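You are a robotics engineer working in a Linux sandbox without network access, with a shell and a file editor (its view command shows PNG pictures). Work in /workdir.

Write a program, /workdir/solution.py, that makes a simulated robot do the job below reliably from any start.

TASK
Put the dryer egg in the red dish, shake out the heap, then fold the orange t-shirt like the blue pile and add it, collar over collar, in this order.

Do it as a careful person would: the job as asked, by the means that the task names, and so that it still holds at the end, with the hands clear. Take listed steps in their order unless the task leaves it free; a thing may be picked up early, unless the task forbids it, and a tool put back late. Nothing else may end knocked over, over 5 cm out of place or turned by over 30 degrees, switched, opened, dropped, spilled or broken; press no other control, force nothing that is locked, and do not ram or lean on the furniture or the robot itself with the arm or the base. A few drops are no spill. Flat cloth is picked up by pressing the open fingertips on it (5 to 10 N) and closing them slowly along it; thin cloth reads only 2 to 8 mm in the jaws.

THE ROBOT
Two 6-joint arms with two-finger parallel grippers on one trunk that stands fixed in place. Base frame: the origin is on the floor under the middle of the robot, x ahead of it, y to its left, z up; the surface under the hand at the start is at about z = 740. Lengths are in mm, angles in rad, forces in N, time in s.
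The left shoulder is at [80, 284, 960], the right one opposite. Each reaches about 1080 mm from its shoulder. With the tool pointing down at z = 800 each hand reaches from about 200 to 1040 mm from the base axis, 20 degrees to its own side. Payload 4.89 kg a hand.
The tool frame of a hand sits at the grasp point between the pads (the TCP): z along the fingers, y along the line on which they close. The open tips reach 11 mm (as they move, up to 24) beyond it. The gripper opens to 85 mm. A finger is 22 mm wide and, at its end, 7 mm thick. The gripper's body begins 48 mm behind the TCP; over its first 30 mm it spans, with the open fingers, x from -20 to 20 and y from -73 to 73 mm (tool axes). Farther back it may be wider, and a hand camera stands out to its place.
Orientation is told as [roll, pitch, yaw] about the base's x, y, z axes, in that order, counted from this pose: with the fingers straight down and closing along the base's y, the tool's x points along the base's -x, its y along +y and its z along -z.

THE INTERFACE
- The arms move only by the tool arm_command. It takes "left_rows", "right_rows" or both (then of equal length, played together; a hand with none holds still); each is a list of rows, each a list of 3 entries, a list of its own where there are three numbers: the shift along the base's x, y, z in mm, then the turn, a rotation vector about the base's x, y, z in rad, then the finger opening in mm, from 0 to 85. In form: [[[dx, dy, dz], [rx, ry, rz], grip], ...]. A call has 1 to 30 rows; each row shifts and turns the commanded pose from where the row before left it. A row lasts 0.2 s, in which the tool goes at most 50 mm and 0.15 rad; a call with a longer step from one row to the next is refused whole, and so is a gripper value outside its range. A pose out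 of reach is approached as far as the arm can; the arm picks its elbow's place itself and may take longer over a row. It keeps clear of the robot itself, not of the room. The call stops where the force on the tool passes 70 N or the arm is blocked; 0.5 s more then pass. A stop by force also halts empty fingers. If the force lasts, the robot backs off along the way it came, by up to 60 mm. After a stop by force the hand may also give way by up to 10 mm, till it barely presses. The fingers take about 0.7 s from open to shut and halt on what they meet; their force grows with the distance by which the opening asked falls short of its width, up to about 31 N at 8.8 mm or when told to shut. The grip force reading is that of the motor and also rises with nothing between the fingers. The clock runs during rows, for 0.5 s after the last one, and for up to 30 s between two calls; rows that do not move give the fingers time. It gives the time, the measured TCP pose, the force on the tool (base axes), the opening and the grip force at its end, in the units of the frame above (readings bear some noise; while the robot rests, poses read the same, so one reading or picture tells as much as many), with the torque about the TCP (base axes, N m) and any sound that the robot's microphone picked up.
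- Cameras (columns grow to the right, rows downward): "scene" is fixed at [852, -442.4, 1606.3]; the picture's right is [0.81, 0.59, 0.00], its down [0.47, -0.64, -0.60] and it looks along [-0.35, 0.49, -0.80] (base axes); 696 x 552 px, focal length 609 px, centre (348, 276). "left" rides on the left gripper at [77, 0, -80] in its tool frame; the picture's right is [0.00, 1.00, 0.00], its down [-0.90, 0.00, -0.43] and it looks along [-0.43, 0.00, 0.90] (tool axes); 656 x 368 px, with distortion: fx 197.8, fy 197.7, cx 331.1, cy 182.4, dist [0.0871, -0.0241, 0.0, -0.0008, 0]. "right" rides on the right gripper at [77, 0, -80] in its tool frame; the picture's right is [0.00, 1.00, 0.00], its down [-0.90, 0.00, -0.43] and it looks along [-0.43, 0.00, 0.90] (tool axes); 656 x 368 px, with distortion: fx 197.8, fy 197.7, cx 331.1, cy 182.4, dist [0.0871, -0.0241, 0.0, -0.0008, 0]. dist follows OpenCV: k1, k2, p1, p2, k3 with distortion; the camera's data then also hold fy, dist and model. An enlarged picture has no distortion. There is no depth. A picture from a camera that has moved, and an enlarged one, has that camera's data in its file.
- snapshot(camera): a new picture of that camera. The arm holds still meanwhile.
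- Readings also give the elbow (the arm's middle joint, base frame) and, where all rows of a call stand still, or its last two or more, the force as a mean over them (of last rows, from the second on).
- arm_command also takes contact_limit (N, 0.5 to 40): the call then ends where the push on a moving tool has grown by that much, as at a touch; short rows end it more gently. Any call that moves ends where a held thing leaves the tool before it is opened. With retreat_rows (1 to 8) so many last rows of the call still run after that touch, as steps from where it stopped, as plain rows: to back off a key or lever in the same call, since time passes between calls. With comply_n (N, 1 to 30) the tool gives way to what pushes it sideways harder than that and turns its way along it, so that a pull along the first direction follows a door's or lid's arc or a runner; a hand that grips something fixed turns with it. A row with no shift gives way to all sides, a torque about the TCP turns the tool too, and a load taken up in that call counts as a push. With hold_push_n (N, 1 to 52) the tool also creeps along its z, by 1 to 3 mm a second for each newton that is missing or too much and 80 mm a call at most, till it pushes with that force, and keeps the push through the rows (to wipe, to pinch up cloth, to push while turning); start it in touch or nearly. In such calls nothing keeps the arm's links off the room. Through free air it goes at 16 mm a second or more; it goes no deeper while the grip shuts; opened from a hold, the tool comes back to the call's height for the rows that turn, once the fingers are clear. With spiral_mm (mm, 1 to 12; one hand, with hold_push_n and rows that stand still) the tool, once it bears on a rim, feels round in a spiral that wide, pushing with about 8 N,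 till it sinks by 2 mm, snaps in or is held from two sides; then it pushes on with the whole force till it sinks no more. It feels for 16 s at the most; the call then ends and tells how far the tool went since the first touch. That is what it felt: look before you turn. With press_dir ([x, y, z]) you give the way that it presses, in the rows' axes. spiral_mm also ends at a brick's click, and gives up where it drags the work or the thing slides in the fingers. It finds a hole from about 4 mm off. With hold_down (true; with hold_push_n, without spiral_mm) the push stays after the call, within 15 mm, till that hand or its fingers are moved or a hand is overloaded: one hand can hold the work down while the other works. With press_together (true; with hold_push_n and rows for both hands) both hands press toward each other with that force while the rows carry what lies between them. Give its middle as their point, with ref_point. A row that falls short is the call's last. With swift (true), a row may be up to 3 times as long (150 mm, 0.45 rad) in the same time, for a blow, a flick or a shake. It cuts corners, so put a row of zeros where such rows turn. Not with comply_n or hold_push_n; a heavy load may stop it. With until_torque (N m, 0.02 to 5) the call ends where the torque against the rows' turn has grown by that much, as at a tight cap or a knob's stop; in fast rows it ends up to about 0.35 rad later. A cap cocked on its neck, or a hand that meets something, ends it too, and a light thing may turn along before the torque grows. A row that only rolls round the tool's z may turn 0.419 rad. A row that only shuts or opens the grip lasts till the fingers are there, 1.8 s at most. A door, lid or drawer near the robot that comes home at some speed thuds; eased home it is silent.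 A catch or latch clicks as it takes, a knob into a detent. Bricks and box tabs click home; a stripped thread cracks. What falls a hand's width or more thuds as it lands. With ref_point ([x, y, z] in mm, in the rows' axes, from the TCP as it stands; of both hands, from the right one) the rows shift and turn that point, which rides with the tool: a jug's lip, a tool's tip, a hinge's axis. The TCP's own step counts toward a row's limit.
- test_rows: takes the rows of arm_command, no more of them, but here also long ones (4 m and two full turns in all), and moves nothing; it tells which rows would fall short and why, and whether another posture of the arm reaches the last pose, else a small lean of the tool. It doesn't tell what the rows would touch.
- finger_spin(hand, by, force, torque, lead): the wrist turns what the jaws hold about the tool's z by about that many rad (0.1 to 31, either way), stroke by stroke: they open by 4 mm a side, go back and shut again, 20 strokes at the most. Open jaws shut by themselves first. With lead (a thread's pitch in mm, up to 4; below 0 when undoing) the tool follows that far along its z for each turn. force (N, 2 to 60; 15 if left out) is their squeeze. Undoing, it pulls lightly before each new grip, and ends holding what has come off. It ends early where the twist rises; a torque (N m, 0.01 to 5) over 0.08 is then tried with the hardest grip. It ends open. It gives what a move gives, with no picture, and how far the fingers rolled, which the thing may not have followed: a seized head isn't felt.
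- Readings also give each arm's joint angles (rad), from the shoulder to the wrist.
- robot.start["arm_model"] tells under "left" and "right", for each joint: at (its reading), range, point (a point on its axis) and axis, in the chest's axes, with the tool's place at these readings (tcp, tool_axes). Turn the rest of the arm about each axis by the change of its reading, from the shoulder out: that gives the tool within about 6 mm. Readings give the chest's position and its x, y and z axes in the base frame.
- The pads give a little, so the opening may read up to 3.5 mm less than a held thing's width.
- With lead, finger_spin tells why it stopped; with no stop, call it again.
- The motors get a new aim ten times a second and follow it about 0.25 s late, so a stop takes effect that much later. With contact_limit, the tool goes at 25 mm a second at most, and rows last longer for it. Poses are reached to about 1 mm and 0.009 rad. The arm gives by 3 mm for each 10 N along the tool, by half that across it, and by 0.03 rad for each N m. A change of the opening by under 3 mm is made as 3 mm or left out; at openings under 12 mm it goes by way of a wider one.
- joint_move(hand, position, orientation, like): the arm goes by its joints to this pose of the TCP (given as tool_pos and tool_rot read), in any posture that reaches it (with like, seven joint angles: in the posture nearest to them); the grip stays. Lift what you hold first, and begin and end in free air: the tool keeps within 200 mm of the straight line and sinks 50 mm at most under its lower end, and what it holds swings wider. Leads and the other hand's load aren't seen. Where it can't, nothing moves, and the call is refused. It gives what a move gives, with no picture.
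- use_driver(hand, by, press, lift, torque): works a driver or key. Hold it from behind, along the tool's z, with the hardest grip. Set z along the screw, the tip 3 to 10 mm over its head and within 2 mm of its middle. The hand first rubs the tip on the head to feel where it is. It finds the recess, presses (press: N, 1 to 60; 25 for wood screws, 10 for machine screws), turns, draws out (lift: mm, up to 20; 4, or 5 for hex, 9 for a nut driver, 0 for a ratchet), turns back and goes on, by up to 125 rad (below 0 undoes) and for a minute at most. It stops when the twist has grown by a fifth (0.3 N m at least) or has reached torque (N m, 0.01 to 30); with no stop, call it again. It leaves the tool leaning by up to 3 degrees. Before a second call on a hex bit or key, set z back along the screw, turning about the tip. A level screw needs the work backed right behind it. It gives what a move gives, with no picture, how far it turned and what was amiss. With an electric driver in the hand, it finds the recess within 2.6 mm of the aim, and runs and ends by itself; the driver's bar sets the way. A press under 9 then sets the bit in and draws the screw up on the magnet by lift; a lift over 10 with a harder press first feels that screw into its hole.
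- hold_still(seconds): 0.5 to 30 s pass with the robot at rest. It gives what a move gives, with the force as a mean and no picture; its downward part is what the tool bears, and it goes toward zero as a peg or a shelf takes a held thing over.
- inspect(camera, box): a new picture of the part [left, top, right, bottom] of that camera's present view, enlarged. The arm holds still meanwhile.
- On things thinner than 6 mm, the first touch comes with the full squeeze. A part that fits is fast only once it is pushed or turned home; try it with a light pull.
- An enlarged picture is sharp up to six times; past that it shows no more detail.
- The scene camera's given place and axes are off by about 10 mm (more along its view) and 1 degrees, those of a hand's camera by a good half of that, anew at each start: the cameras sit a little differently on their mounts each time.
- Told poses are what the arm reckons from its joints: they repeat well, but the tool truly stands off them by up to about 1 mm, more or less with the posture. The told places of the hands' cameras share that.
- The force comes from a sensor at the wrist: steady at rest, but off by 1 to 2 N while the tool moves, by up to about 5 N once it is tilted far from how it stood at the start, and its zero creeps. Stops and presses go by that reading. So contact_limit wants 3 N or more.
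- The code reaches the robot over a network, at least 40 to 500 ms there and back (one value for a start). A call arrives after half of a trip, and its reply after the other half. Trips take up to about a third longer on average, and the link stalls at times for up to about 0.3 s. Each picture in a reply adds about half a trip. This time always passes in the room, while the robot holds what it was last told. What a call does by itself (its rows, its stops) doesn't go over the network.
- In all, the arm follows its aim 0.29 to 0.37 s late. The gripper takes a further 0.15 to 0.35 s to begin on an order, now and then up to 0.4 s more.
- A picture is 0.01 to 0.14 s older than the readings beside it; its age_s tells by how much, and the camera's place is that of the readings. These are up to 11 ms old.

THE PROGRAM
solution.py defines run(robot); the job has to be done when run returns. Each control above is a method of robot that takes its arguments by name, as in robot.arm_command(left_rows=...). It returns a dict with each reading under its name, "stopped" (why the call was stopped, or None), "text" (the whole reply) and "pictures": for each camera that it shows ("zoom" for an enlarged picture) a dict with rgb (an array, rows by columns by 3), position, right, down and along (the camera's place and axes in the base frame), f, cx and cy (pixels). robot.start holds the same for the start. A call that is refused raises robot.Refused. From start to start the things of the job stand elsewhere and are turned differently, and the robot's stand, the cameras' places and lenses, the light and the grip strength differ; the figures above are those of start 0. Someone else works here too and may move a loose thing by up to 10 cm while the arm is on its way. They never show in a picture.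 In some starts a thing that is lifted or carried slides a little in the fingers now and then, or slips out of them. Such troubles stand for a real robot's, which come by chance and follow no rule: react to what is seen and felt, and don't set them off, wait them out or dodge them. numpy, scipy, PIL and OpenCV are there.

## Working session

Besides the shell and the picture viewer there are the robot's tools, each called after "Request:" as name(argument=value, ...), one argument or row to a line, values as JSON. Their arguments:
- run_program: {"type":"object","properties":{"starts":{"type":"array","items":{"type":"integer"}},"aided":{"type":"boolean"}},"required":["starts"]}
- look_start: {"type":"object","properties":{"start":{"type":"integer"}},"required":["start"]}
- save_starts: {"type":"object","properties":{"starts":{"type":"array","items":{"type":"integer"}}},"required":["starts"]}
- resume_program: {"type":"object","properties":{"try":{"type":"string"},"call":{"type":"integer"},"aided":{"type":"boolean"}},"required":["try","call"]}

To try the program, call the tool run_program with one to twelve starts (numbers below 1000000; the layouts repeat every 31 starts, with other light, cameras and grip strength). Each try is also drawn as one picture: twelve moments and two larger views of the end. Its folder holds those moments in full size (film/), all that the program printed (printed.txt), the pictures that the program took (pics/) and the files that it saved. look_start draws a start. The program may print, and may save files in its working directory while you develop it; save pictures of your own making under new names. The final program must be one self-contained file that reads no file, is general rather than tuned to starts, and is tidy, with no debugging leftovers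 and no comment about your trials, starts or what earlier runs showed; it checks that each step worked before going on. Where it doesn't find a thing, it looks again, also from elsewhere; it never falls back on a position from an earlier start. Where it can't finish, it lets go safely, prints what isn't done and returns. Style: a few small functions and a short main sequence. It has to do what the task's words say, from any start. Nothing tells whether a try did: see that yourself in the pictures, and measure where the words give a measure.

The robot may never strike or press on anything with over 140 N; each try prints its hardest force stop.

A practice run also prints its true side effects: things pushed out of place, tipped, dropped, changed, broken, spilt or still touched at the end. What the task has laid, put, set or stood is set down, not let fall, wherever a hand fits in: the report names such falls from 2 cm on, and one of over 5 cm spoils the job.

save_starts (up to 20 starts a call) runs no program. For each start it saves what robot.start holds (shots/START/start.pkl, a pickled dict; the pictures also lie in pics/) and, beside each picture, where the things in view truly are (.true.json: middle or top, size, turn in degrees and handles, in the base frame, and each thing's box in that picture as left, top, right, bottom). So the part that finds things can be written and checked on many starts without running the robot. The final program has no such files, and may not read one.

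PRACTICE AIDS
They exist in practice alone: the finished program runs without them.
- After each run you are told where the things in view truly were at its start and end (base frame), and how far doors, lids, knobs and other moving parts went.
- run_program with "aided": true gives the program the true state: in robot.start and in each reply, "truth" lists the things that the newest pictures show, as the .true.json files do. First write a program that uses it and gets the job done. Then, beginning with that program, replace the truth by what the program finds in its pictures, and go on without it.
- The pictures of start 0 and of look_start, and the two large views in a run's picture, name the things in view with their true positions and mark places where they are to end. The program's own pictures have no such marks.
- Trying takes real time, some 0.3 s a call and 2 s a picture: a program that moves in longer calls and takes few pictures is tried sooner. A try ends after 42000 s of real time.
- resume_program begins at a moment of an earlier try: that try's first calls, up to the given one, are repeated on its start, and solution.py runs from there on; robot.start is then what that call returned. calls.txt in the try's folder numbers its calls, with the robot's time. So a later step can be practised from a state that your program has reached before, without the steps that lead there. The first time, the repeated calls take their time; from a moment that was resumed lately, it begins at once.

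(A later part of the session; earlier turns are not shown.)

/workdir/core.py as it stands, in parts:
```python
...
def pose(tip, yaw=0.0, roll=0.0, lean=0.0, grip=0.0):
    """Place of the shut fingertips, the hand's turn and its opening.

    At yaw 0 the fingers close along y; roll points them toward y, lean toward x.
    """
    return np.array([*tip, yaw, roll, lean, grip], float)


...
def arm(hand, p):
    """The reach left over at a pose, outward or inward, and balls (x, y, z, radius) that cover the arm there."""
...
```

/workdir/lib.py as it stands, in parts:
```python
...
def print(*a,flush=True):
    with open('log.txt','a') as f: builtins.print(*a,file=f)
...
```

```bash
cd /workdir && for s in 163 174 159 168; do echo == $s; cat runs/019_start$s/printed.txt | head; grep -n "fold_in_half\|out of reach" runs/019_start$s/log.txt | cut -c1-330; done
```

```text
== 163
fold_side: out of reach
fold_in_half: the fingers hold no cloth
fold_in_half: the fingers hold no cloth
62:74 [161.6|1060] travel<pinch<fold<fold_side<P L[827 265 918] r[-0.1, -0.44, -0.06] w41.9 F[-0.3  0.6 -0.9] R[614 248 947] r[0.08, -0.53, 0.06] w42.5 F[-1.2 -0.4  0.2]  left hand out of reach, approached as far as the arm can: row 14 (row 14: the arm would meet the other arm; short by 15.0 mm and 0.017 rad) right hand out of r
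63:75 [162.6|1061] pinch<fold<fold_side<P L[827 266 919] r[-0.1, -0.44, -0.06] w41.9 F[ 0.5  0.3 -0.6] R[613 260 907] r[0.06, -0.52, 0.05] w42.5 F[-1.  -0.3  0.4]  left hand out of reach, approached as far as the arm can: row 1 (row 1: the arm would meet the other arm; short by 42.0 mm and 0.087 rad)
96:107 [232.3|1503] travel<photograph<find<fold_in_half<P L[ 330  580 1064] r[0.0, 0.0, -0.8] w40.0 F[ 0.   0.5 -0.4] R[ 681  -26 1252] r[0.0, -0.1, 0.56] w85.1 F[-0.6 -0.2 -0.3] 
98:109 [237.1|1507] travel<pinch<fold<fold_in_half<P L[545 154 893] r[0.0, 0.0, -1.6] w40.0 F[0.7 0.7 0.2] R[541  -4 892] r[0.0, -0.0, 1.54] w40.3 F[-0.3  0.1 -0.3] 
99:110 [239.4|1509] pinch<fold<fold_in_half<P L[544 153 788] r[0.0, 0.0, -1.6] w40.0 F[ 0.5  0.4 -0.1] R[540  -4 788] r[0.0, -0.0, 1.54] w40.3 F[ 0.  -0.2 -0.2] 
100:111 [240.7|1517] pinch<fold<fold_in_half<P L[545 153 766] r[0.01, 0.0, -1.6] w40.3 F[0.6 1.1 6.2] R[541  -3 766] r[-0.0, -0.0, 1.54] w40.9 F[ 0.  -0.2  6.7] 
101:112 [242.4|1545] pinch<fold<fold_in_half<P L[546 153 767] r[0.01, 0.0, -1.6] w0.0 F[3.  0.6 9.6] R[541  -4 768] r[-0.0, -0.01, 1.54] w3.2 F[-1.2 -0.6 11.2] 
107:118 [254.4|1691] travel<photograph<find<fold_in_half<P L[ 330  580 1064] r[0.0, -0.01, -0.8] w56.0 F[0.7 0.2 0. ] R[ 615   -7 1242] r[0.0, -0.2, 0.64] w85.1 F[-0.1 -0.5 -0.2] 
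109:120 [258.6|1695] travel<pinch<fold<fold_in_half<P L[534 154 893] r[-0.0, 0.0, -1.58] w39.6 F[ 0.2  0.3 -0.2] R[540  -3 892] r[0.0, -0.0, 1.56] w40.3 F[-0.6  0.7 -0.4] 
110:121 [260.2|1697] pinch<fold<fold_in_half<P L[534 155 788] r[0.0, -0.0, -1.58] w39.6 F[ 0.6  0.6 -0.4] R[539  -3 788] r[0.0, 0.0, 1.56] w40.3 F[-0.2 -0.2 -1. ] 
111:122 [261.4|1704] pinch<fold<fold_in_half<P L[535 155 766] r[0.01, -0.0, -1.58] w40.3 F[0.9 1.1 7.3] R[540  -2 766] r[-0.0, -0.0, 1.56] w40.9 F[0.3 0.2 6.7] 
112:123 [263.1|1729] pinch<fold<fold_in_half<P L[536 155 767] r[0.01, 0.0, -1.58] w0.0 F[2.7 0.6 9.1] R[541  -2 768] r[-0.0, -0.01, 1.56] w3.6 F[ 0.   0.1 11.2] 
124:  File "/workdir/core.py", line 685, in fold_in_half
143:    dev.relief(c,c.spot(200,8),'strip'); dev.keep(c,'strip'); P(fold_in_half,**v[1])
== 174
fold_in_half: the fingers hold no cloth
fold_in_half: the fingers hold no cloth
88:99 [202.8|1320] travel<photograph<find<fold_in_half<P L[ 331  580 1064] r[0.0, -0.0, -0.8] w40.3 F[-0.2 -0.4 -0.8] R[ 575  -38 1258] r[0.0, 0.0, 0.63] w85.1 F[ 0.3  0.2 -0.1] 
90:101 [206.8|1324] travel<pinch<fold<fold_in_half<P L[395 114 893] r[0.0, 0.0, -1.6] w40.3 F[-0.4  0.3  0. ] R[404 -43 894] r[-0.0, -0.0, 1.54] w40.3 F[ 0.4 -0.1 -0.1] 
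91:102 [208.2|1328] pinch<fold<fold_in_half<P L[395 114 788] r[0.0, 0.0, -1.6] w40.3 F[-0.2 -0.3  0.5] R[403 -43 788] r[-0.0, -0.0, 1.54] w40.3 F[ 0.3 -0.5  0. ] 
92:103 [209.4|1344] pinch<fold<fold_in_half<P L[396 114 766] r[0.01, 0.0, -1.6] w40.9 F[-0.5  0.9  7.4] R[404 -43 766] r[-0.01, -0.0, 1.54] w40.9 F[-0.1 -0.6  5.3] 
93:104 [211.0|1379] pinch<fold<fold_in_half<P L[397 113 768] r[0.01, -0.0, -1.61] w0.0 F[ 2.3  0.5 11.5] R[405 -43 768] r[-0.01, -0.0, 1.54] w3.6 F[ 1.7 -0.2  9. ] 
99:110 [222.3|1500] travel<photograph<find<fold_in_half<P L[ 331  579 1065] r[0.01, -0.0, -0.8] w56.3 F[-0.4  0.  -0.4] R[ 632  -17 1253] r[-0.0, -0.1, 0.61] w85.1 F[-0.3  0.2  0.2] 
101:112 [224.4|1502] travel<photograph<find<fold_in_half<P L[ 332  579 1064] r[0.0, 0.0, -0.8] w56.3 F[-0.2 -0.6 -0.1] R[ 522  -23 1310] r[-0.0, -0.1, 0.71] w85.1 F[ 0.3  0.3 -0.5] 
103:114 [228.2|1506] travel<pinch<fold<fold_in_half<P L[386 114 894] r[0.0, 0.0, -1.57] w40.3 F[-0.2 -0.3 -0.3] R[392 -46 894] r[-0.0, 0.0, 1.57] w40.3 F[0.  0.3 0. ] 
104:115 [229.6|1510] pinch<fold<fold_in_half<P L[386 114 790] r[0.0, 0.0, -1.57] w40.3 F[-0.5 -0.7 -0.4] R[391 -45 789] r[0.0, 0.0, 1.57] w40.3 F[-0.1 -0.1  0.2] 
105:116 [231.0|1527] pinch<fold<fold_in_half<P L[386 113 766] r[0.01, 0.0, -1.57] w40.9 F[-0.9 -0.2  5.8] R[393 -45 767] r[-0.01, 0.0, 1.56] w41.2 F[ 0.1 -0.9  8.5] 
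106:117 [232.8|1561] pinch<fold<fold_in_half<P L[388 113 768] r[0.02, -0.0, -1.57] w0.0 F[2.2 0.  9. ] R[393 -45 768] r[-0.01, 0.0, 1.56] w2.5 F[ 1.   0.2 11. ] 
118:  File "/workdir/core.py", line 685, in fold_in_half
137:    dev.relief(c,c.spot(200,8),'strip'); dev.keep(c,'strip'); P(fold_in_half,**v[1])
== 159
fold_in_half: the fingers hold no cloth
93:104 [244.6|1558] travel<photograph<find<fold_in_half<P L[ 330  582 1062] r[-0.0, 0.0, -0.8] w40.3 F[ 0.2  0.4 -0.5] R[ 428 -104 1258] r[0.0, 0.0, 0.71] w85.3 F[ 0.  -0.3 -0.3] 
95:106 [249.5|1563] travel<pinch<fold<fold_in_half<P L[241  48 892] r[0.0, 0.0, -1.56] w40.3 F[0.5 0.6 0.2] R[ 247 -105  895] r[0.0, 0.0, 1.58] w40.3 F[-0.2  0.1 -0.2] 
96:107 [251.2|1567] pinch<fold<fold_in_half<P L[242  48 788] r[0.0, 0.0, -1.56] w40.3 F[ 0.2 -0.1  0.1] R[ 247 -105  790] r[0.0, 0.0, 1.58] w40.3 F[0.  0.1 0.3] 
97:108 [252.8|1581] pinch<fold<fold_in_half<P L[243  48 765] r[0.01, 0.0, -1.56] w41.8 F[1.2 1.1 9.8] R[ 247 -104  766] r[-0.0, -0.0, 1.58] w40.7 F[ 0.2 -0.9  5.7] 
98:109 [254.1|1603] pinch<fold<fold_in_half<P L[242  48 766] r[0.01, 0.0, -1.56] w41.0 F[0.1 1.3 8.1] R[ 247 -104  766] r[-0.0, -0.0, 1.58] w40.7 F[ 0.3 -1.3  5.6] 
99:110 [256.3|1643] pinch<fold<fold_in_half<P L[244  47 767] r[0.01, -0.0, -1.56] w0.0 F[ 3.7  0.3 13.1] R[ 248 -104  768] r[-0.0, -0.0, 1.58] w4.3 F[ 1.4 -0.2 11.3] 
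105:116 [270.4|1777] travel<photograph<find<fold_in_half<P L[ 331  582 1063] r[-0.0, -0.0, -0.8] w56.2 F[ 0.6 -0.5  0.5] R[ 548  -42 1260] r[0.0, -0.0, 0.66] w85.3 F[ 0.1 -0.5 -1.1] 
107:118 [273.2|1779] travel<photograph<find<fold_in_half<P L[ 331  581 1063] r[-0.0, 0.0, -0.79] w55.4 F[-0.1  0.  -0.3] R[ 418  -50 1318] r[0.0, -0.0, 0.8] w85.3 F[ 0.8  0.4 -0.2] 
109:120 [278.3|1783] travel<pinch<fold<fold_in_half<P L[232  48 892] r[0.0, 0.0, -1.55] w39.6 F[ 0.3  0.5 -0.4] R[ 236 -106  895] r[0.0, 0.0, 1.59] w40.0 F[-0.1 -0.1 -0.3] 
110:121 [280.0|1785] pinch<fold<fold_in_half<P L[233  47 788] r[0.0, 0.0, -1.55] w39.6 F[-0.4  0.4  0.4] R[ 236 -105  790] r[0.0, 0.0, 1.59] w40.0 F[0.2 0.5 0.2] 
111:122 [281.5|1793] pinch<fold<fold_in_half<P L[233  48 765] r[0.01, 0.0, -1.55] w40.7 F[ 1.  -1.   8.6] R[ 237 -104  767] r[0.0, 0.0, 1.59] w40.3 F[-1.  -0.8  4.1] 
112:123 [283.7|1827] pinch<fold<fold_in_half<P L[234  47 767] r[0.01, -0.0, -1.55] w2.2 F[ 3.7  1.3 13.1] R[ 237 -104  768] r[-0.0, -0.0, 1.59] w3.6 F[ 0.5 -0.9  8. ] 
113:124 [286.6|1876] fold<fold_in_half<P L[442  52 950] r[-0.2, 0.0, -1.55] w1.4 F[ 0.5 -0.5 -1.2] R[ 444 -101  953] r[0.2, 0.0, 1.59] w3.2 F[-0.1  0.2 -0.7] 
115:126 [290.3|1933] fold<fold_in_half<P L[643  56 776] r[-0.6, 0.0, -1.55] w1.1 F[ 1.8 -0.9 -0.7] R[645 -97 778] r[0.6, 0.0, 1.59] w3.2 F[-0.6  1.  -0.1] 
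116:127 [292.2|1961] let_go<fold<fold_in_half<P L[663  56 774] r[-0.6, 0.0, -1.55] w40.7 F[ 1.7 -1.  -1. ] R[664 -97 778] r[0.6, 0.0, 1.59] w40.3 F[-0.7  1.5 -0.5] 
117:128 [293.7|1975] let_go<fold<fold_in_half<P L[677  56 840] r[-0.6, 0.0, -1.55] w40.7 F[ 2.3 -1.4 -1.9] R[678 -97 844] r[0.6, 0.0, 1.59] w40.3 F[ 0.2  1.2 -0.8] 
== 168
fold_in_half: the fingers hold no cloth
91:102 [204.9|1409] travel<photograph<find<fold_in_half<P L[ 331  580 1064] r[0.0, 0.0, -0.8] w39.5 F[-0.6  0.1 -0.1] R[ 593   28 1252] r[-0.0, -0.1, 0.7] w85.1 F[0.5 0.7 1.1] 
93:104 [208.7|1413] travel<pinch<fold<fold_in_half<P L[449 196 893] r[-0.0, 0.0, -1.54] w39.5 F[-0.6  0.   0.3] R[464  37 893] r[0.0, -0.0, 1.6] w40.3 F[-0.2 -0.3  0.8] 
94:105 [210.1|1417] pinch<fold<fold_in_half<P L[450 197 788] r[-0.0, 0.0, -1.54] w39.5 F[-0.8 -0.1  0.5] R[464  38 788] r[0.0, -0.0, 1.6] w40.3 F[-0.2  0.7  1.2] 
95:106 [211.3|1432] pinch<fold<fold_in_half<P L[451 197 766] r[0.0, 0.0, -1.54] w40.3 F[0.2 0.2 8.6] R[464  38 766] r[-0.0, -0.0, 1.6] w40.7 F[0.2 0.  7.1] 
96:107 [213.0|1464] pinch<fold<fold_in_half<P L[452 196 767] r[0.01, 0.0, -1.54] w0.0 F[ 1.5 -0.3 11.2] R[464  38 768] r[-0.0, -0.01, 1.6] w2.7 F[1.1 2.4 9.9] 
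102:113 [224.0|1601] travel<photograph<find<fold_in_half<P L[ 330  580 1064] r[0.01, -0.0, -0.8] w56.2 F[-0.2 -0.6 -0.2] R[ 587   71 1252] r[-0.0, -0.11, 0.75] w84.7 F[-0.2  1.   1.2] 
104:115 [227.6|1604] travel<pinch<fold<fold_in_half<P L[441 197 893] r[-0.0, 0.01, -1.52] w40.3 F[-1.2  0.5  0.8] R[456  36 893] r[0.0, -0.0, 1.62] w39.9 F[0.  0.4 0.3] 
105:116 [229.0|1606] pinch<fold<fold_in_half<P L[440 197 788] r[-0.0, 0.0, -1.53] w40.7 F[-0.8 -0.1  0.7] R[456  36 788] r[0.0, -0.0, 1.61] w39.9 F[-0.2  0.7  0.7] 
106:117 [230.4|1616] pinch<fold<fold_in_half<P L[442 197 766] r[0.0, 0.0, -1.52] w41.0 F[-0.7  1.4  7.8] R[457  36 766] r[-0.0, -0.01, 1.61] w40.3 F[0.5 0.2 7.2] 
107:118 [232.2|1650] pinch<fold<fold_in_half<P L[444 197 768] r[0.01, 0.0, -1.53] w1.9 F[ 2.4  1.3 13.3] R[457  36 767] r[-0.0, -0.0, 1.61] w3.0 F[ 0.7  0.  11.7] 
108:119 [234.1|1683] fold<fold_in_half<P L[316 192 775] r[-0.0, 0.0, -1.53] w1.5 F[0.4 0.  0.3] R[332  31 775] r[-0.0, -0.0, 1.61] w3.0 F[0.4 1.  0.2] 
109:120 [236.7|1714] fold<fold_in_half<P L[526 200 952] r[-0.2, 0.0, -1.53] w1.5 F[-1.5  0.2  0.5] R[531  39 944] r[0.2, -0.0, 1.61] w3.0 F[-0.4  0.8 -0.7] 
111:122 [239.7|1754] fold<fold_in_half<P L[720 229 775] r[-0.6, 0.0, -1.53] w1.5 F[-1.3  1.1  1.8] R[715  64 779] r[0.44, -0.11, 1.56] w3.0 F[-0.2  0.6  0.6] 
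112:123 [241.3|1775] let_go<fold<fold_in_half<P L[741 230 775] r[-0.6, 0.0, -1.53] w39.5 F[-2.1  0.6  1.3] R[735  65 779] r[0.44, -0.11, 1.56] w39.9 F[-0.6  0.4  0.4] 
113:124 [242.7|1784] let_go<fold<fold_in_half<P L[755 230 841] r[-0.6, 0.0, -1.53] w39.5 F[-1.5  1.5  1.6] R[743  61 848] r[0.36, -0.16, 1.55] w39.9 F[-0.3  0.2  0.4] 
```

```bash
cd /workdir && sed -n 420,445p core.py; cat mont.py; cat relief.py | head -70; grep -h "pinch<fold<fold_in_half" runs/01[89]_*/log.txt | grep -E "w[0-9]\.[0-9] " | sed -E 's/.*\] (pinch[^ ]*) L(\[[^]]*\]).* w([0-9.]+) F.*R(\[[^]]*\]).* w([0-9.]+) F.*/\3 \5/' | tr '\n' ';'
```

```text
        gaps = (*np.linspace(opening, 14, 6)[1:], 0, 0) if sweep.any() else (0,)
        self.reach(*({hand: self.shifted(hand, (opening - width) / 2 * sweep + rise * (shortening(opening) - shortening(width)) * Z, width) for hand in grips}
                     for width in gaps))
        self.check_hold(grips)

    def check_hold(self, hands):
        if any(self.state[hand + "_gripper_width"] < 1 for hand in hands):
            raise Trouble("the fingers hold no cloth")

    def let_go(self, hands, opening=45, sweep=0 * Z):
        """Opens the fingers, the hand moving along `sweep` so that the rear one stays put, and draws them back."""
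        gaps = (*np.linspace(14, opening, 3), opening) if sweep.any() else (opening,)
        self.go(*({hand: self.shifted(hand, width / 2 * sweep, width) for hand in hands} for width in gaps))
        self.go(within_reach({hand: self.shifted(hand, tool(self.aim[hand])[1].apply(25 * Z) + 45 * Z)
                              for hand in hands}))

    def back_off(self):
        """Sets down what the hands hold and lets go."""
        holding = [hand for hand in HANDS if self.state[hand + "_gripper_width"] > self.aim[hand][6] + 1.2]
        if holding:
            self.go({hand: self.shifted(hand, (6 - self.aim[hand][2]) * Z) for hand in holding}, contact_limit=5)
        for hand in HANDS:
            self.let_go([hand], max(56, self.aim[hand][6]))

    def persist(self, step, *args, tries=3):
        """Does a step, beginning it anew when it goes wrong."""
"""python mont.py RUNS name[:k],name SIZE SPAN COLS : plan views by the stage that took them"""
import sys,glob,cv2,numpy as np,re,pickle
sys.path.insert(0,'/workdir'); import core
runs=sorted([r for p in sys.argv[1].split(',') for r in glob.glob('runs/'+p)],key=lambda f:[int(x) for x in re.findall(r'\d+',f)])
cols=sys.argv[2].split(','); S=int(sys.argv[3]); span=float(sys.argv[4]); n=int(sys.argv[5]); L=[]
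for r in runs:
    row=[]
    for c in cols:
        nm,k=(c.split(':')+['-1'])[:2]
        try: f=sorted(glob.glob(f'{r}/top_*_{nm}*_4.pkl'))[int(k)]
        except IndexError: row.append(np.zeros((S,S,3),np.uint8)); continue
        o,step,rgb=pickle.load(open(f,'rb')); m=core.largest(core.classify(rgb,np.array([.19,.31]))==core.SHIRT)
        v,u=np.nonzero(m) if m.any() else (np.array([len(m)/2]),)*2; cv,cu=(v.min()+v.max())/2,(u.min()+u.max())/2; k=span/step/S
        im=cv2.warpAffine(rgb,np.array([[k,0,cu-k*S/2],[0,k,cv-k*S/2]]),(S,S),flags=cv2.INTER_CUBIC|cv2.WARP_INVERSE_MAP)
        for ax,cc in((0,cv),(1,cu)):
            for w in range(-1500,1500,100):
                p=int(((o[ax]-w)/step-cc)/k+S/2)
                if 0<=p<S:
                    if ax==0: im[p,::7]=(0,0,255); cv2.putText(im,str(w),(1,p-2),0,0.33,(0,0,255),1)
                    else: im[::7,p]=(0,0,255); cv2.putText(im,str(w),(p+1,10),0,0.33,(0,0,255),1)
        t=r[5:].replace('_start',':')+' '+nm[:9]; cv2.putText(im,t,(30,S-5),0,0.45,(0,0,0),3); cv2.putText(im,t,(30,S-5),0,0.45,(0,255,0),1); row.append(im)
    if any(x.any() for x in row): L+=row
while len(L)%n: L.append(L[0]*0)
cv2.imwrite('tmp/v.png',np.vstack([np.hstack(L[i:i+n]) for i in range(0,len(L),n)])[...,::-1])
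"""python relief.py RUNS tag,tag SIZE COLS : picture + height map, in the pile's frame for 'end'"""
import sys,glob,cv2,numpy as np,re,pickle,os
sys.path.insert(0,'/workdir'); import core
from core import X,Y,Z
def sweep(f,centre,axis,half,lo,hi,step=1.25):
    target,P=pickle.load(open(f,'rb')); t=np.arange(half,-half,-step)
    G=core.flat(centre)+t[:,None,None]*axis+t[None,:,None]*core.left_of(axis)
    Q=[]
    for p in P:
        g=np.log(p['rgb'].astype(np.float32)+10); g=cv2.GaussianBlur(g,(0,0),0.7); g=g-cv2.GaussianBlur(g,(0,0),6); Q.append(dict(p,rgb=g))
    H=np.arange(lo,hi,1.5); C=[]
    for h in H:
        V=[core.colours(q,G+h*Z) for q in Q]; m=sum(V)/len(V)
        e=sum(((v-m)**2).sum(-1) for v in V); n=sum((v**2).sum(-1) for v in V)
        C.append(cv2.GaussianBlur(e,(0,0),4.5)/(cv2.GaussianBlur(n,(0,0),4.5)+1e-6))
    h=cv2.medianBlur(H[np.argmin(C,0)].astype(np.float32),5)
    return G,h,P
def panel(r,tag,S):
    f=f'{r}/relief_{tag}.pkl'
    if not os.path.exists(f): return None
    target,P=pickle.load(open(f,'rb')); base=0; axis=X; half=260 if tag=='strip' else 150; size=None
    if tag=='end': target,axis,size=pickle.load(open(r+'/pile.pkl','rb')); base=42
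    elif r.split('start')[1] and int(r.split('start')[1])%31==1: axis=core.heading(np.pi/4)
    G,h,P=sweep(f,target,axis,half,-6,base+60,half/120)
    rgb=core.colours(P[2],G+(base+12)*Z); m=core.largest(core.classify(rgb,np.array([.19,.31]))==core.SHIRT)
    inner=core.ndimage.binary_erosion(m,iterations=8); v=h[inner]-base
    col=cv2.applyColorMap(np.clip((h-base)*255/45,0,255).astype(np.uint8),cv2.COLORMAP_TURBO)[...,::-1]*m[...,None]
    txt=f"h {np.percentile(v,5):.0f}/{np.median(v):.0f}/{np.percentile(v,98):.0f} sd {v.std():.1f}"
    ce,ax,sz=core.rectangle(G[m],axis); txt2=f"{sz[0]:.0f}x{sz[1]:.0f} fill {m.sum()*(half/120)**2/sz[0]/sz[1]:.2f}"
    rgb=cv2.resize(rgb,(S,S),interpolation=cv2.INTER_CUBIC); col=cv2.resize(col.astype(np.uint8),(S,S))
    if size is not None:
        k=S/2/half
        cv2.rectangle(rgb,(int(S/2-size[1]/2*k),int(S/2-size[0]/2*k)),(int(S/2+size[1]/2*k),int(S/2+size[0]/2*k)),(0,255,0),1)
        d=G[m]-core.flat(target); L=core.left_of(axis)
        out=[np.percentile(d@u,99.8)-s/2 for u,s in((axis,size[0]),(-axis,size[0]),(L,size[1]),(-L,size[1]))]
        txt2+=" F%+.0f N%+.0f L%+.0f R%+.0f"%tuple(out)+f" {np.degrees(core.bearing(ax)-core.bearing(axis)):+.0f}d"
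    for im,t,y in((rgb,r[5:].replace('_start',':')+' '+tag,14),(col,txt,14),(rgb,txt2,S-5)):
        cv2.putText(im,t,(3,y),0,0.42,(0,0,0),3); cv2.putText(im,t,(3,y),0,0.42,(255,255,255),1)
    print(r[5:],tag,txt,txt2)
    return [rgb,col]
if __name__=='__main__':
    runs=sorted([r for p in sys.argv[1].split(',') for r in glob.glob('runs/'+p)],key=lambda f:[int(x) for x in re.findall(r'\d+',f)])
    S,n=int(sys.argv[3]),int(sys.argv[4]); L=[]
    for r in runs:
        row=[panel(r,t,S) for t in sys.argv[2].split(',')]
        if any(x is not None for x in row):
            for x in row: L+=x or [np.zeros((S,S,3),np.uint8)]*2
    while len(L)%n: L.append(L[0]*0)
    cv2.imwrite('tmp/v.png',np.vstack([np.hstack(L[i:i+n]) for i in range(0,len(L),n)])[...,::-1])
6.0 3.5;1.9 4.3;2.0 3.9;4.0 4.4;3.2 3.6;3.5 4.3;4.0 4.3;7.2 4.1;4.3 4.1;6.9 3.7;3.2 4.0;3.2 3.2;3.6 3.1;2.0 2.4;0.0 4.3;2.2 3.6;2.0 4.8;0.0 3.2;0.0 3.6;1.6 3.9;3.2 4.4;2.4 3.1;0.0 2.7;1.9 3.0;2.0 4.5;0.0 3.6;0.0 2.5;3.0 2.3;
```

```bash
cd /workdir && python mont.py '019_*' fold_in_half:0 330 470 6 && ls tmp/v.png
```

```text
tmp/v.png
```

View /workdir/tmp/v.png

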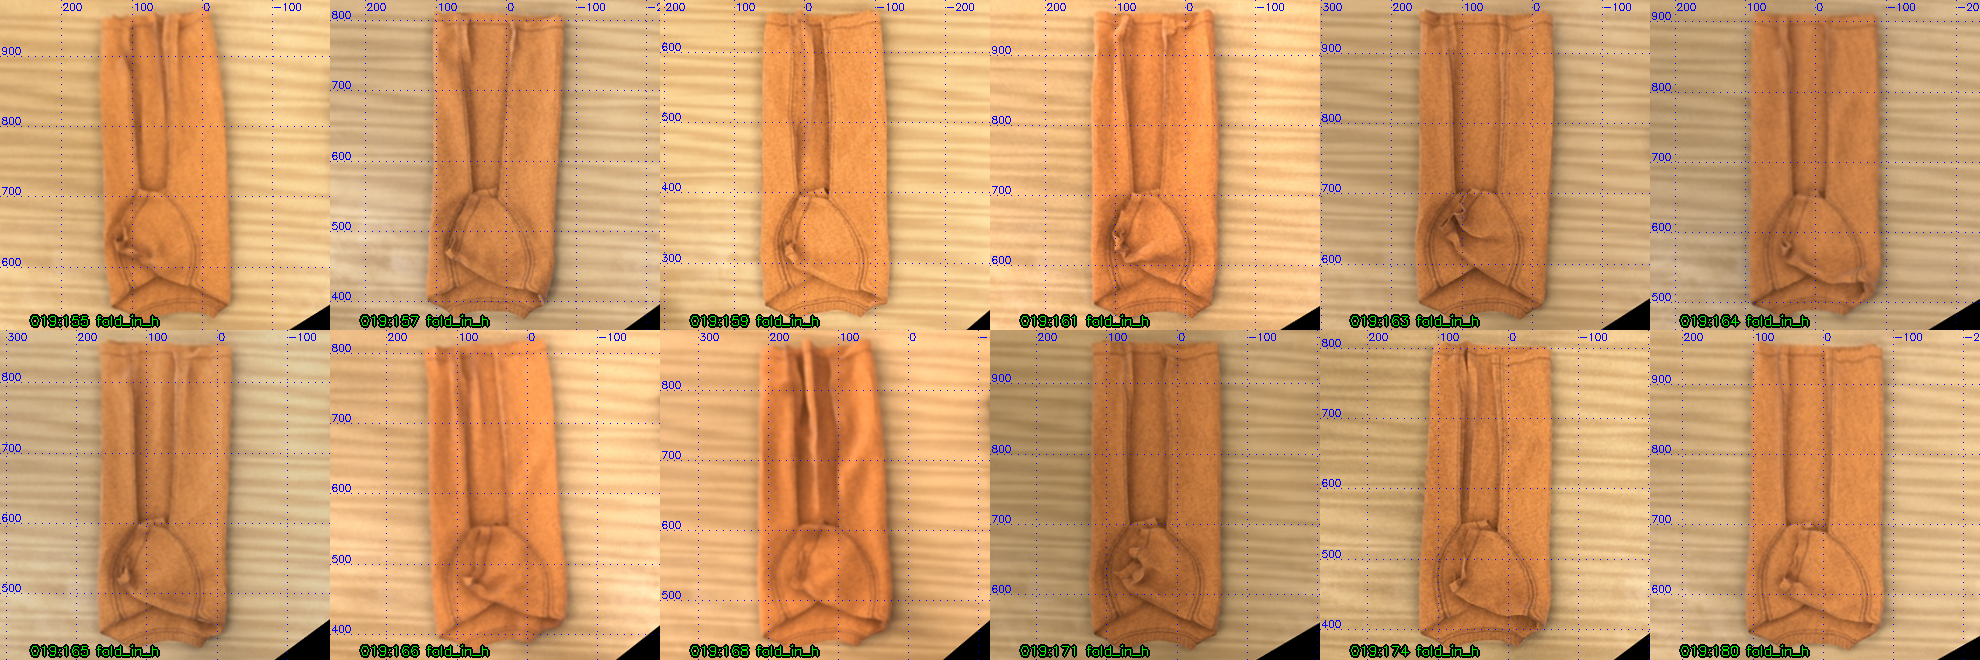

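```bash
cd /workdir && sed -n 58,80p runs/019_start163/log.txt | cut -c1-520; cat mock.py; cat tmp/probe.py
```

```text
71 [152.8|1053] let_go<pull_flat<P L[931 198 837] r[0.1, -0.02, -1.57] w45.2 F[ 0.7  0.6 -0.8] R[924 -79 839] r[-0.18, -0.07, 1.58] w45.5 F[-0.6 -0.4 -0.8] 
KEPT flat after call 71
72 [156.9|1056] travel<photograph<find<fold_side<P L[ 331  580 1062] r[0.0, -0.0, -0.8] w45.2 F[ 0.5  0.4 -0.1] R[ 628  -13 1241] r[0.0, -0.2, 0.62] w85.1 F[-0.1 -0.4  0.1] 
73    shirt {'centre': [724, 57, 743], 'corners': [[643, -166, 742], [943, -91, 749], [943, 216, 748], [627, 304, 748]], 'top_z': 769.0, 'own_corners': [[943, 216, 748], [938, -95, 742], [652, -157, 751], [620, 297, 754]], 'lies_open': 0.96, 'neck': [527, 62, 742]}
74 [161.6|1060] travel<pinch<fold<fold_side<P L[827 265 918] r[-0.1, -0.44, -0.06] w41.9 F[-0.3  0.6 -0.9] R[614 248 947] r[0.08, -0.53, 0.06] w42.5 F[-1.2 -0.4  0.2]  left hand out of reach, approached as far as the arm can: row 14 (row 14: the arm would meet the other arm; short by 15.0 mm and 0.017 rad) right hand out of reach, approached as far as the arm can: row 14 (row 14: the arm would meet the other arm; short by 10.0 mm and 0.017 rad)
75 [162.6|1061] pinch<fold<fold_side<P L[827 266 919] r[-0.1, -0.44, -0.06] w41.9 F[ 0.5  0.3 -0.6] R[613 260 907] r[0.06, -0.52, 0.05] w42.5 F[-1.  -0.3  0.4]  left hand out of reach, approached as far as the arm can: row 1 (row 1: the arm would meet the other arm; short by 42.0 mm and 0.087 rad)
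76 [164.1|1062] let_go<back_off<P L[827 266 919] r[-0.1, -0.44, -0.06] w56.0 F[ 0.6  0.2 -1.1] 
77 [165.4|1063] let_go<back_off<P L[817 269 986] r[-0.1, -0.44, -0.06] w56.0 F[ 0.2  0.4 -1.4] 
78 [166.8|1063] let_go<back_off<P R[614 259 906] r[0.06, -0.52, 0.05] w56.3 F[-0.9 -0.3  0. ] 
79 [168.2|1064] let_go<back_off<P R[601 257 974] r[0.06, -0.52, 0.05] w56.3 F[ 0.  -0.4 -0.1] 
80 [171.9|1067] travel<photograph<find<fold_side<P L[ 330  580 1064] r[0.0, -0.0, -0.8] w56.0 F[0.4 0.8 0. ] R[ 634  -13 1240] r[0.0, -0.21, 0.62] w85.1 F[-0.7 -0.1 -0.1] 
81    shirt {'centre': [724, 57, 743], 'corners': [[643, -166, 742], [943, -91, 749], [943, 216, 748], [627, 304, 748]], 'top_z': 769.0, 'own_corners': [[943, 216, 748], [938, -95, 742], [652, -157, 751], [620, 297, 754]], 'lies_open': 0.96, 'neck': [527, 62, 742]}
82 [177.6|1072] travel<pinch<fold<fold_side<P L[913 210 896] r[-0.11, -0.52, 0.07] w41.9 F[ 0.   0.5 -1.3] R[613 294 895] r[0.2, -0.64, -0.1] w42.5 F[-0.9  0.   0.4] 
83 [179.4|1073] pinch<fold<fold_side<P L[921 208 789] r[0.0, -0.13, 0.01] w41.9 F[0.5 0.7 0.1] R[615 297 790] r[0.0, -0.52, 0.01] w42.5 F[-0.3  0.2 -0.2] 
84 [180.8|1078] pinch<fold<fold_side<P L[921 208 765] r[-0.0, -0.13, 0.01] w42.5 F[-0.4  0.7  3.3] R[615 297 766] r[0.0, -0.52, 0.01] w42.5 F[-0.5  0.   3.7] 
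85 [182.6|1100] pinch<fold<fold_side<P L[922 208 767] r[-0.0, -0.13, 0.01] w2.3 F[ 0.  -0.3  4.8] R[615 297 768] r[0.0, -0.53, 0.01] w2.0 F[ 0.  -1.4  4.8] 
86 [185.9|1138] fold<fold_side<P L[923 164 800] r[0.14, -0.09, -0.0] w2.3 F[-0.1  0.7 -0.2] R[629 158 879] r[0.17, 0.0, 0.01] w2.0 F[ 0.3  0.  -0.2] 
87 [188.8|1177] fold<fold_side<P L[922 128 771] r[0.44, -0.17, -0.07] w2.3 F[-0.4  1.   0. ] R[630  30 770] r[0.5, 0.0, 0.01] w2.0 F[-0.2 -0.3  1.8] 
88 [190.5|1196] let_go<fold<fold_side<P L[921 108 772] r[0.44, -0.17, -0.07] w41.2 F[0.4 1.5 2.8] R[631   9 769] r[0.5, 0.0, 0.01] w40.9 F[-0.5  1.1  3.3] 
89 [192.6|1209] let_go<fold<fold_side<P L[915  98 839] r[0.42, -0.26, -0.1] w40.9 F[-0.4  1.1 -0.3] R[632  -4 836] r[0.5, 0.0, 0.01] w40.0 F[-0.2  0.3  0.8] 
90 [197.1|1212] travel<photograph<find<fold_side<P L[ 330  579 1063] r[0.0, -0.0, -0.8] w40.3 F[ 0.8  0.4 -0.3] R[ 635  -13 1240] r[0.0, -0.2, 0.62] w85.1 F[-0.4  0.6 -0.5] 
91    shirt {'centre': [730, 25, 745], 'corners': [[595, -119, 750], [957, -82, 749], [953, 149, 746], [542, 136, 748]], 'top_z': 769.0, 'own_corners': [[943, 112, 755], [952, -86, 742], [667, -165, 751], [632, 12, 756]], 'lies_open': 0.74, 'neck': [532, 43, 742]}
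92 [203.2|1217] travel<pinch<fold<fold_side<P L[ 646 -152  893] r[0.0, -0.06, 0.03] w40.9 F[-0.1  0.3  0. ] R[936 -88 894] r[0.03, -0.29, 0.03] w42.5 F[-0.3 -0.3 -0.6] 
"""Kinematic stand-in with painted shapes: checks the code, row limits, reach and arm gaps."""
import numpy as np, pickle, json, os, sys, runpy, copy, cv2, inspect
sys.path.insert(0,'/workdir')
import core
from core import X,Y,Z,heading,left_of
from scipy.spatial.transform import Rotation as Rot
from scipy.spatial.distance import cdist
LAY=pickle.load(open('/workdir/tmp/layouts.pkl','rb')); LAY[18]['dish']=[340,-390]
class Mock:
    class Refused(Exception): pass
    def __init__(s,start):
        s.start=pickle.load(open(f'/workdir/shots/{start}/start.pkl','rb'))
        s.s=copy.deepcopy(s.start); s.n=0; s.t=0; s.bad=[]
    def reply(s,**k):
        r={a:b for a,b in s.s.items() if a not in('pictures','arm_model')}; r.update(text='',stopped=None,pictures={},clock=round(s.t,1)); r.update(k); return r
    def arm(s,h):
        R=Rot.from_euler('xyz',s.s[h+'_tool_rot']); e=R.as_euler('ZXY')
        p=core.pose(np.array(s.s[h+'_tool_pos'])-R.apply([0,0,24.])-[0,0,740],e[0],e[1],-e[2]); sp,b=core.arm(h,p)
        link=core.unit(b[35,:3]-b[27,:3]); fwd=R.apply([1,0,0.]); q6=np.arctan2(np.cross(link,fwd)@R.apply([0,0,-1.]),link@fwd)
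        return sp,b,q6,p
    def arm_command(s,swift=False,contact_limit=None,**kw):
        s.n+=1; k=3 if swift else 1
        rows={h:kw[h+'_rows'] for h in('left','right') if h+'_rows' in kw}
        N=len(next(iter(rows.values()))); assert 1<=N<=30
        stopped=None
        if contact_limit==3 or contact_limit==4: N=min(N,5 if contact_limit==3 else 15); stopped='the force on the tool changed by as much as was asked'
        worst={h:999 for h in rows}; near=999; q=0
        for i in range(N):
            for h in rows:
                d,w,g=rows[h][i]; assert np.linalg.norm(d)<=50*k and np.linalg.norm(w)<=0.15*k and 0<=g<=85,(d,w,g)
                s.s[h+'_tool_pos']=(np.array(s.s[h+'_tool_pos'])+d).tolist(); s.s[h+'_tool_rot']=(Rot.from_rotvec(w)*Rot.from_euler('xyz',s.s[h+'_tool_rot'])).as_euler('xyz').tolist(); s.s[h+'_gripper_width']=45 if g==30 else max(g,3.5)
            a={h:s.arm(h) for h in('left','right')}
            for h in rows: worst[h]=min(worst[h],a[h][0]); q=max(q,abs(a[h][2])); s.s[h+'_force']=[0,0,6*(a[h][3][2]<12)]
            A,B=a['left'][1],a['right'][1]; near=min(near,(cdist(A[:,:3],B[:,:3])-A[:,3:]-B[:,3]).min())
        lean=max(abs(a[h][3][5]) if a[h][3][2]<14 else 0 for h in rows)
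        if min(worst.values())<3 or near<10 or q>2.95 or lean>0.56:
            who='<'.join(f'{x.function}' for x in inspect.stack(0)[1:8] if x.function not in('go','g','move','dry','<module>','reach','run'))
            s.bad.append(f"   call {s.n} {who}: spare {[round(v) for v in worst.values()]} gap {near:.0f} q6 {q:.2f} lean {lean:.2f} ends {[np.round(s.s[h+'_tool_pos']).astype(int).tolist() for h in rows]}")
        s.t+=N*0.2+0.8
        return s.reply(stopped=stopped)
    def snapshot(s,camera): return s.reply(pictures={camera:s.start['pictures'][camera]})
    def inspect(s,camera,box): return s.reply(pictures={'zoom':s.start['pictures'][camera]})
    def hold_still(s,seconds): return s.reply()
def poly(P,o,axis):
    m=np.zeros((500,500),np.uint8); cv2.fillPoly(m,[(np.array(P)/2+250).astype(np.int32)],1)
    v,u=np.nonzero(m); return np.asarray(o,float)+((u-250)*2)[:,None]*left_of(axis)-((v-250)*2)[:,None]*axis
def shape(kind,hem,axis=X):
    P={'a':[(158,0),(158,215),(235,250),(235,270)],'b':[(158,0),(158,245),(195,245),(240,315),(140,390),(55,420),(0,410)],
       'strip':[(92,0),(92,400),(55,430),(0,420)],'bundle':[(95,200),(95,-10),(55,-30),(0,-20)]}
    l=P['strip' if kind=='c' else kind]; r=P['b' if kind=='c' else kind]
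    return poly(l+[(-u,v) for u,v in r[::-1]],hem,axis)
def dry(start,name=None,quiet=False):
    name=name or start; k=start%31; L=LAY[k]
    os.makedirs(f'/workdir/tmp/dry_start{name}',exist_ok=True); os.chdir(f'/workdir/tmp/dry_start{name}'); open('log.txt','w')
    pt=lambda p:np.array([*p[:2],0.]); ah=heading(np.pi/4 if k==1 else 0); e=left_of(ah)
    heap,dish,pile,egg=pt(L['heap']),pt(L['dish']),pt(L['pile'][0]),pt(L['egg']); pax=heading(np.radians(L['pile'][1]+90))
    ed=np.array([603,-103,0.]) if k==1 else np.array([round((dish[0]-88)/50)*50,0,0.])
    ce=np.array([871,123,0.]) if k==1 else np.array([ed[0]+350,pile[1]+355,0])
    sh=next(t for c in('scene','left','right') for t in json.load(open(f'/workdir/shots/{k}/pics/000_{c}.true.json'))['things'] if 'own_corners' in t)
    B,A=[pt(p) for p in sh['own_corners'][2:]]; u=core.unit(A-B); st=dict(n=0)
    def survey(c):
        c.travel(core.within_reach({h:core.pose((500,315*core.SIDE[h],416),lean=0.3,grip=85) for h in core.HANDS}))
        c.table=(ce,ah,350,600); c.places={core.EGG:egg,core.DISH:dish,core.PILE:pile,core.SHIRT:heap}
    core.survey=survey
    def near_edge(c,near,ahead): c.photograph(near+60*ahead,400,core.bearing(ahead)); return near,ahead
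    core.near_edge=near_edge
    box=lambda a,b:[(a,b),(-a,b),(-a,-b),(a,-b)]
    def find(c,kind,height,distance):
        near=core.flat(c.places[kind]); c.photograph(near+height*Z,distance)
        who=inspect.stack(0)[1]; f=who.function
        if kind==core.DISH: return poly(box(50,50),dish,heading(core.bearing(ah)+0.2))
        if kind==core.EGG: return poly(box(23,29),near,heading(-0.3))
        if kind==core.PILE: return poly(box(90,110),pile,pax)
        if f=='draw_out': return poly([(-18,20),(-18,-20),(100,-90),(215,-10),(215,50),(100,90)],B,-left_of(u))
        if f=='shake_out': return poly([(-18,20),(-18,-20),(200,-40),(315,-5),(315,60),(200,120)],B-160*e-36*ah,-left_of(core.unit(u+2*e)))
        if f=='pull_flat': return shape('a',c.spot(295),ah)
        if f=='fold_side': return shape('b' if who.frame.f_locals['side']==1 else 'c',c.spot(437),ah)
        if f=='fold_in_half': return shape('strip',c.spot(450),ah)
        if f=='add_to_pile': return poly(box(90,110),near,ah)
        if f in('lies_flat','spread'): return shape('b',c.spot(437),ah)
        return poly(box(90,110),pile,pax)
    def calibrate(c):
        egg=core.flat(c.places[core.EGG])+26*Z; toward=core.bearing(egg-core.SHOULDER['right'])
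        for turn,distance,lean,aside in((-1.5,420,0,0),(-1.5,220,-.4,0),(0,420,0,130),(1.5,220,.3,0),(1.5,420,0,0),(0,420,.3,-130)):
            c.photograph(egg+aside*left_of(heading(toward)),distance,toward+turn,lean)
    _f=core.fold
    core.fold=lambda *a,**k:_f(*a,**{x:y for x,y in k.items() if x!='drift'})
    core.Cell.find=find; core.calibrate=calibrate
    m=Mock(k); runpy.run_path('/workdir/solution.py')['run'](m); print(start,f'(L{k}) ok',m.n,'calls',round(m.t),'s',*[l.strip() for l in open('log.txt') if l.startswith(('area','core.Tr'))]); print(*m.bad,sep='\n') if m.bad else 0
if __name__=='__main__':
    for a in sys.argv[1:]: dry(*map(int,a.split(':')))
import sys; sys.path.insert(0,'/workdir')
import mock,core,numpy as np,inspect
np.set_printoptions(precision=2,suppress=True,linewidth=200)
go=core.Cell.go
def g(s,*steps,**k):
    fs=[x.function for x in inspect.stack(0)[1:6]]
    if sys.argv[2] in fs and 'pinch' not in fs and 'find' not in fs:
        prev=dict(s.aim)
        for st in steps:
            cur={**prev,**st}
            print(*[f"{h[0]} {cur[h][:3].round()} {cur[h][3:6]}" for h in cur],'gap',[round(core.gap(*(core.arm(h,prev[h]+t*(cur[h]-prev[h]))[1] for h in core.HANDS))) for t in(.5,1)],'spare',[round(core.arm(h,cur[h])[0]) for h in cur]); prev=cur
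    return go(s,*steps,**k)
core.Cell.go=g
mock.dry(int(sys.argv[1]))
```

```bash
cd /workdir && cat > tmp/g.py <<'E'
import sys; sys.path.insert(0,'/workdir')
from core import *
import re,glob
def P(pos,rot):
    t=Rotation.from_euler('xyz',rot); y,r,p=t.as_euler('ZXY'); return pose(np.array(pos)-t.apply(24*Z)-740*Z,y,r,-p)
for f in sorted(glob.glob('/workdir/runs/01[6-9]*/log.txt')):
    for l in open(f):
        if 'meet the other' in l:
            m=re.findall(r'([LR])\[([^]]*)\] r\[([^]]*)\]',l)
            if len(m)<2: print(f,l[:300]); continue
            ps=[P([float(x) for x in a.split()],[float(x) for x in b.split(',')]) for _,a,b in m]
            A,B=arm('left',ps[0])[1],arm('right',ps[1])[1]
            D=cdist(A[:,:3],B[:,:3])-A[:,3:]-B[:,3]; i,j=np.unravel_index(D.argmin(),D.shape)
            print(f[14:26],l[:50],round(D.min()),i//9,j//9,A[i].round(),B[j].round())
E
python tmp/g.py; grep -c "" runs/019_start163/calls.txt; sed -n 74,75p runs/019_start163/calls.txt | cut -c1-600
```

```text
019_start163 74 [161.6|1060] travel<pinch<fold<fold_side<P L[82 20 2 4 [635. 294. 354.  45.] [564. 237. 293.  45.]
019_start163 75 [162.6|1061] pinch<fold<fold_side<P L[827 266 9 32 2 4 [635. 295. 355.  45.] [540. 247. 295.  45.]
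131
74 161.6 s arm_command
75 162.6 s arm_command
```

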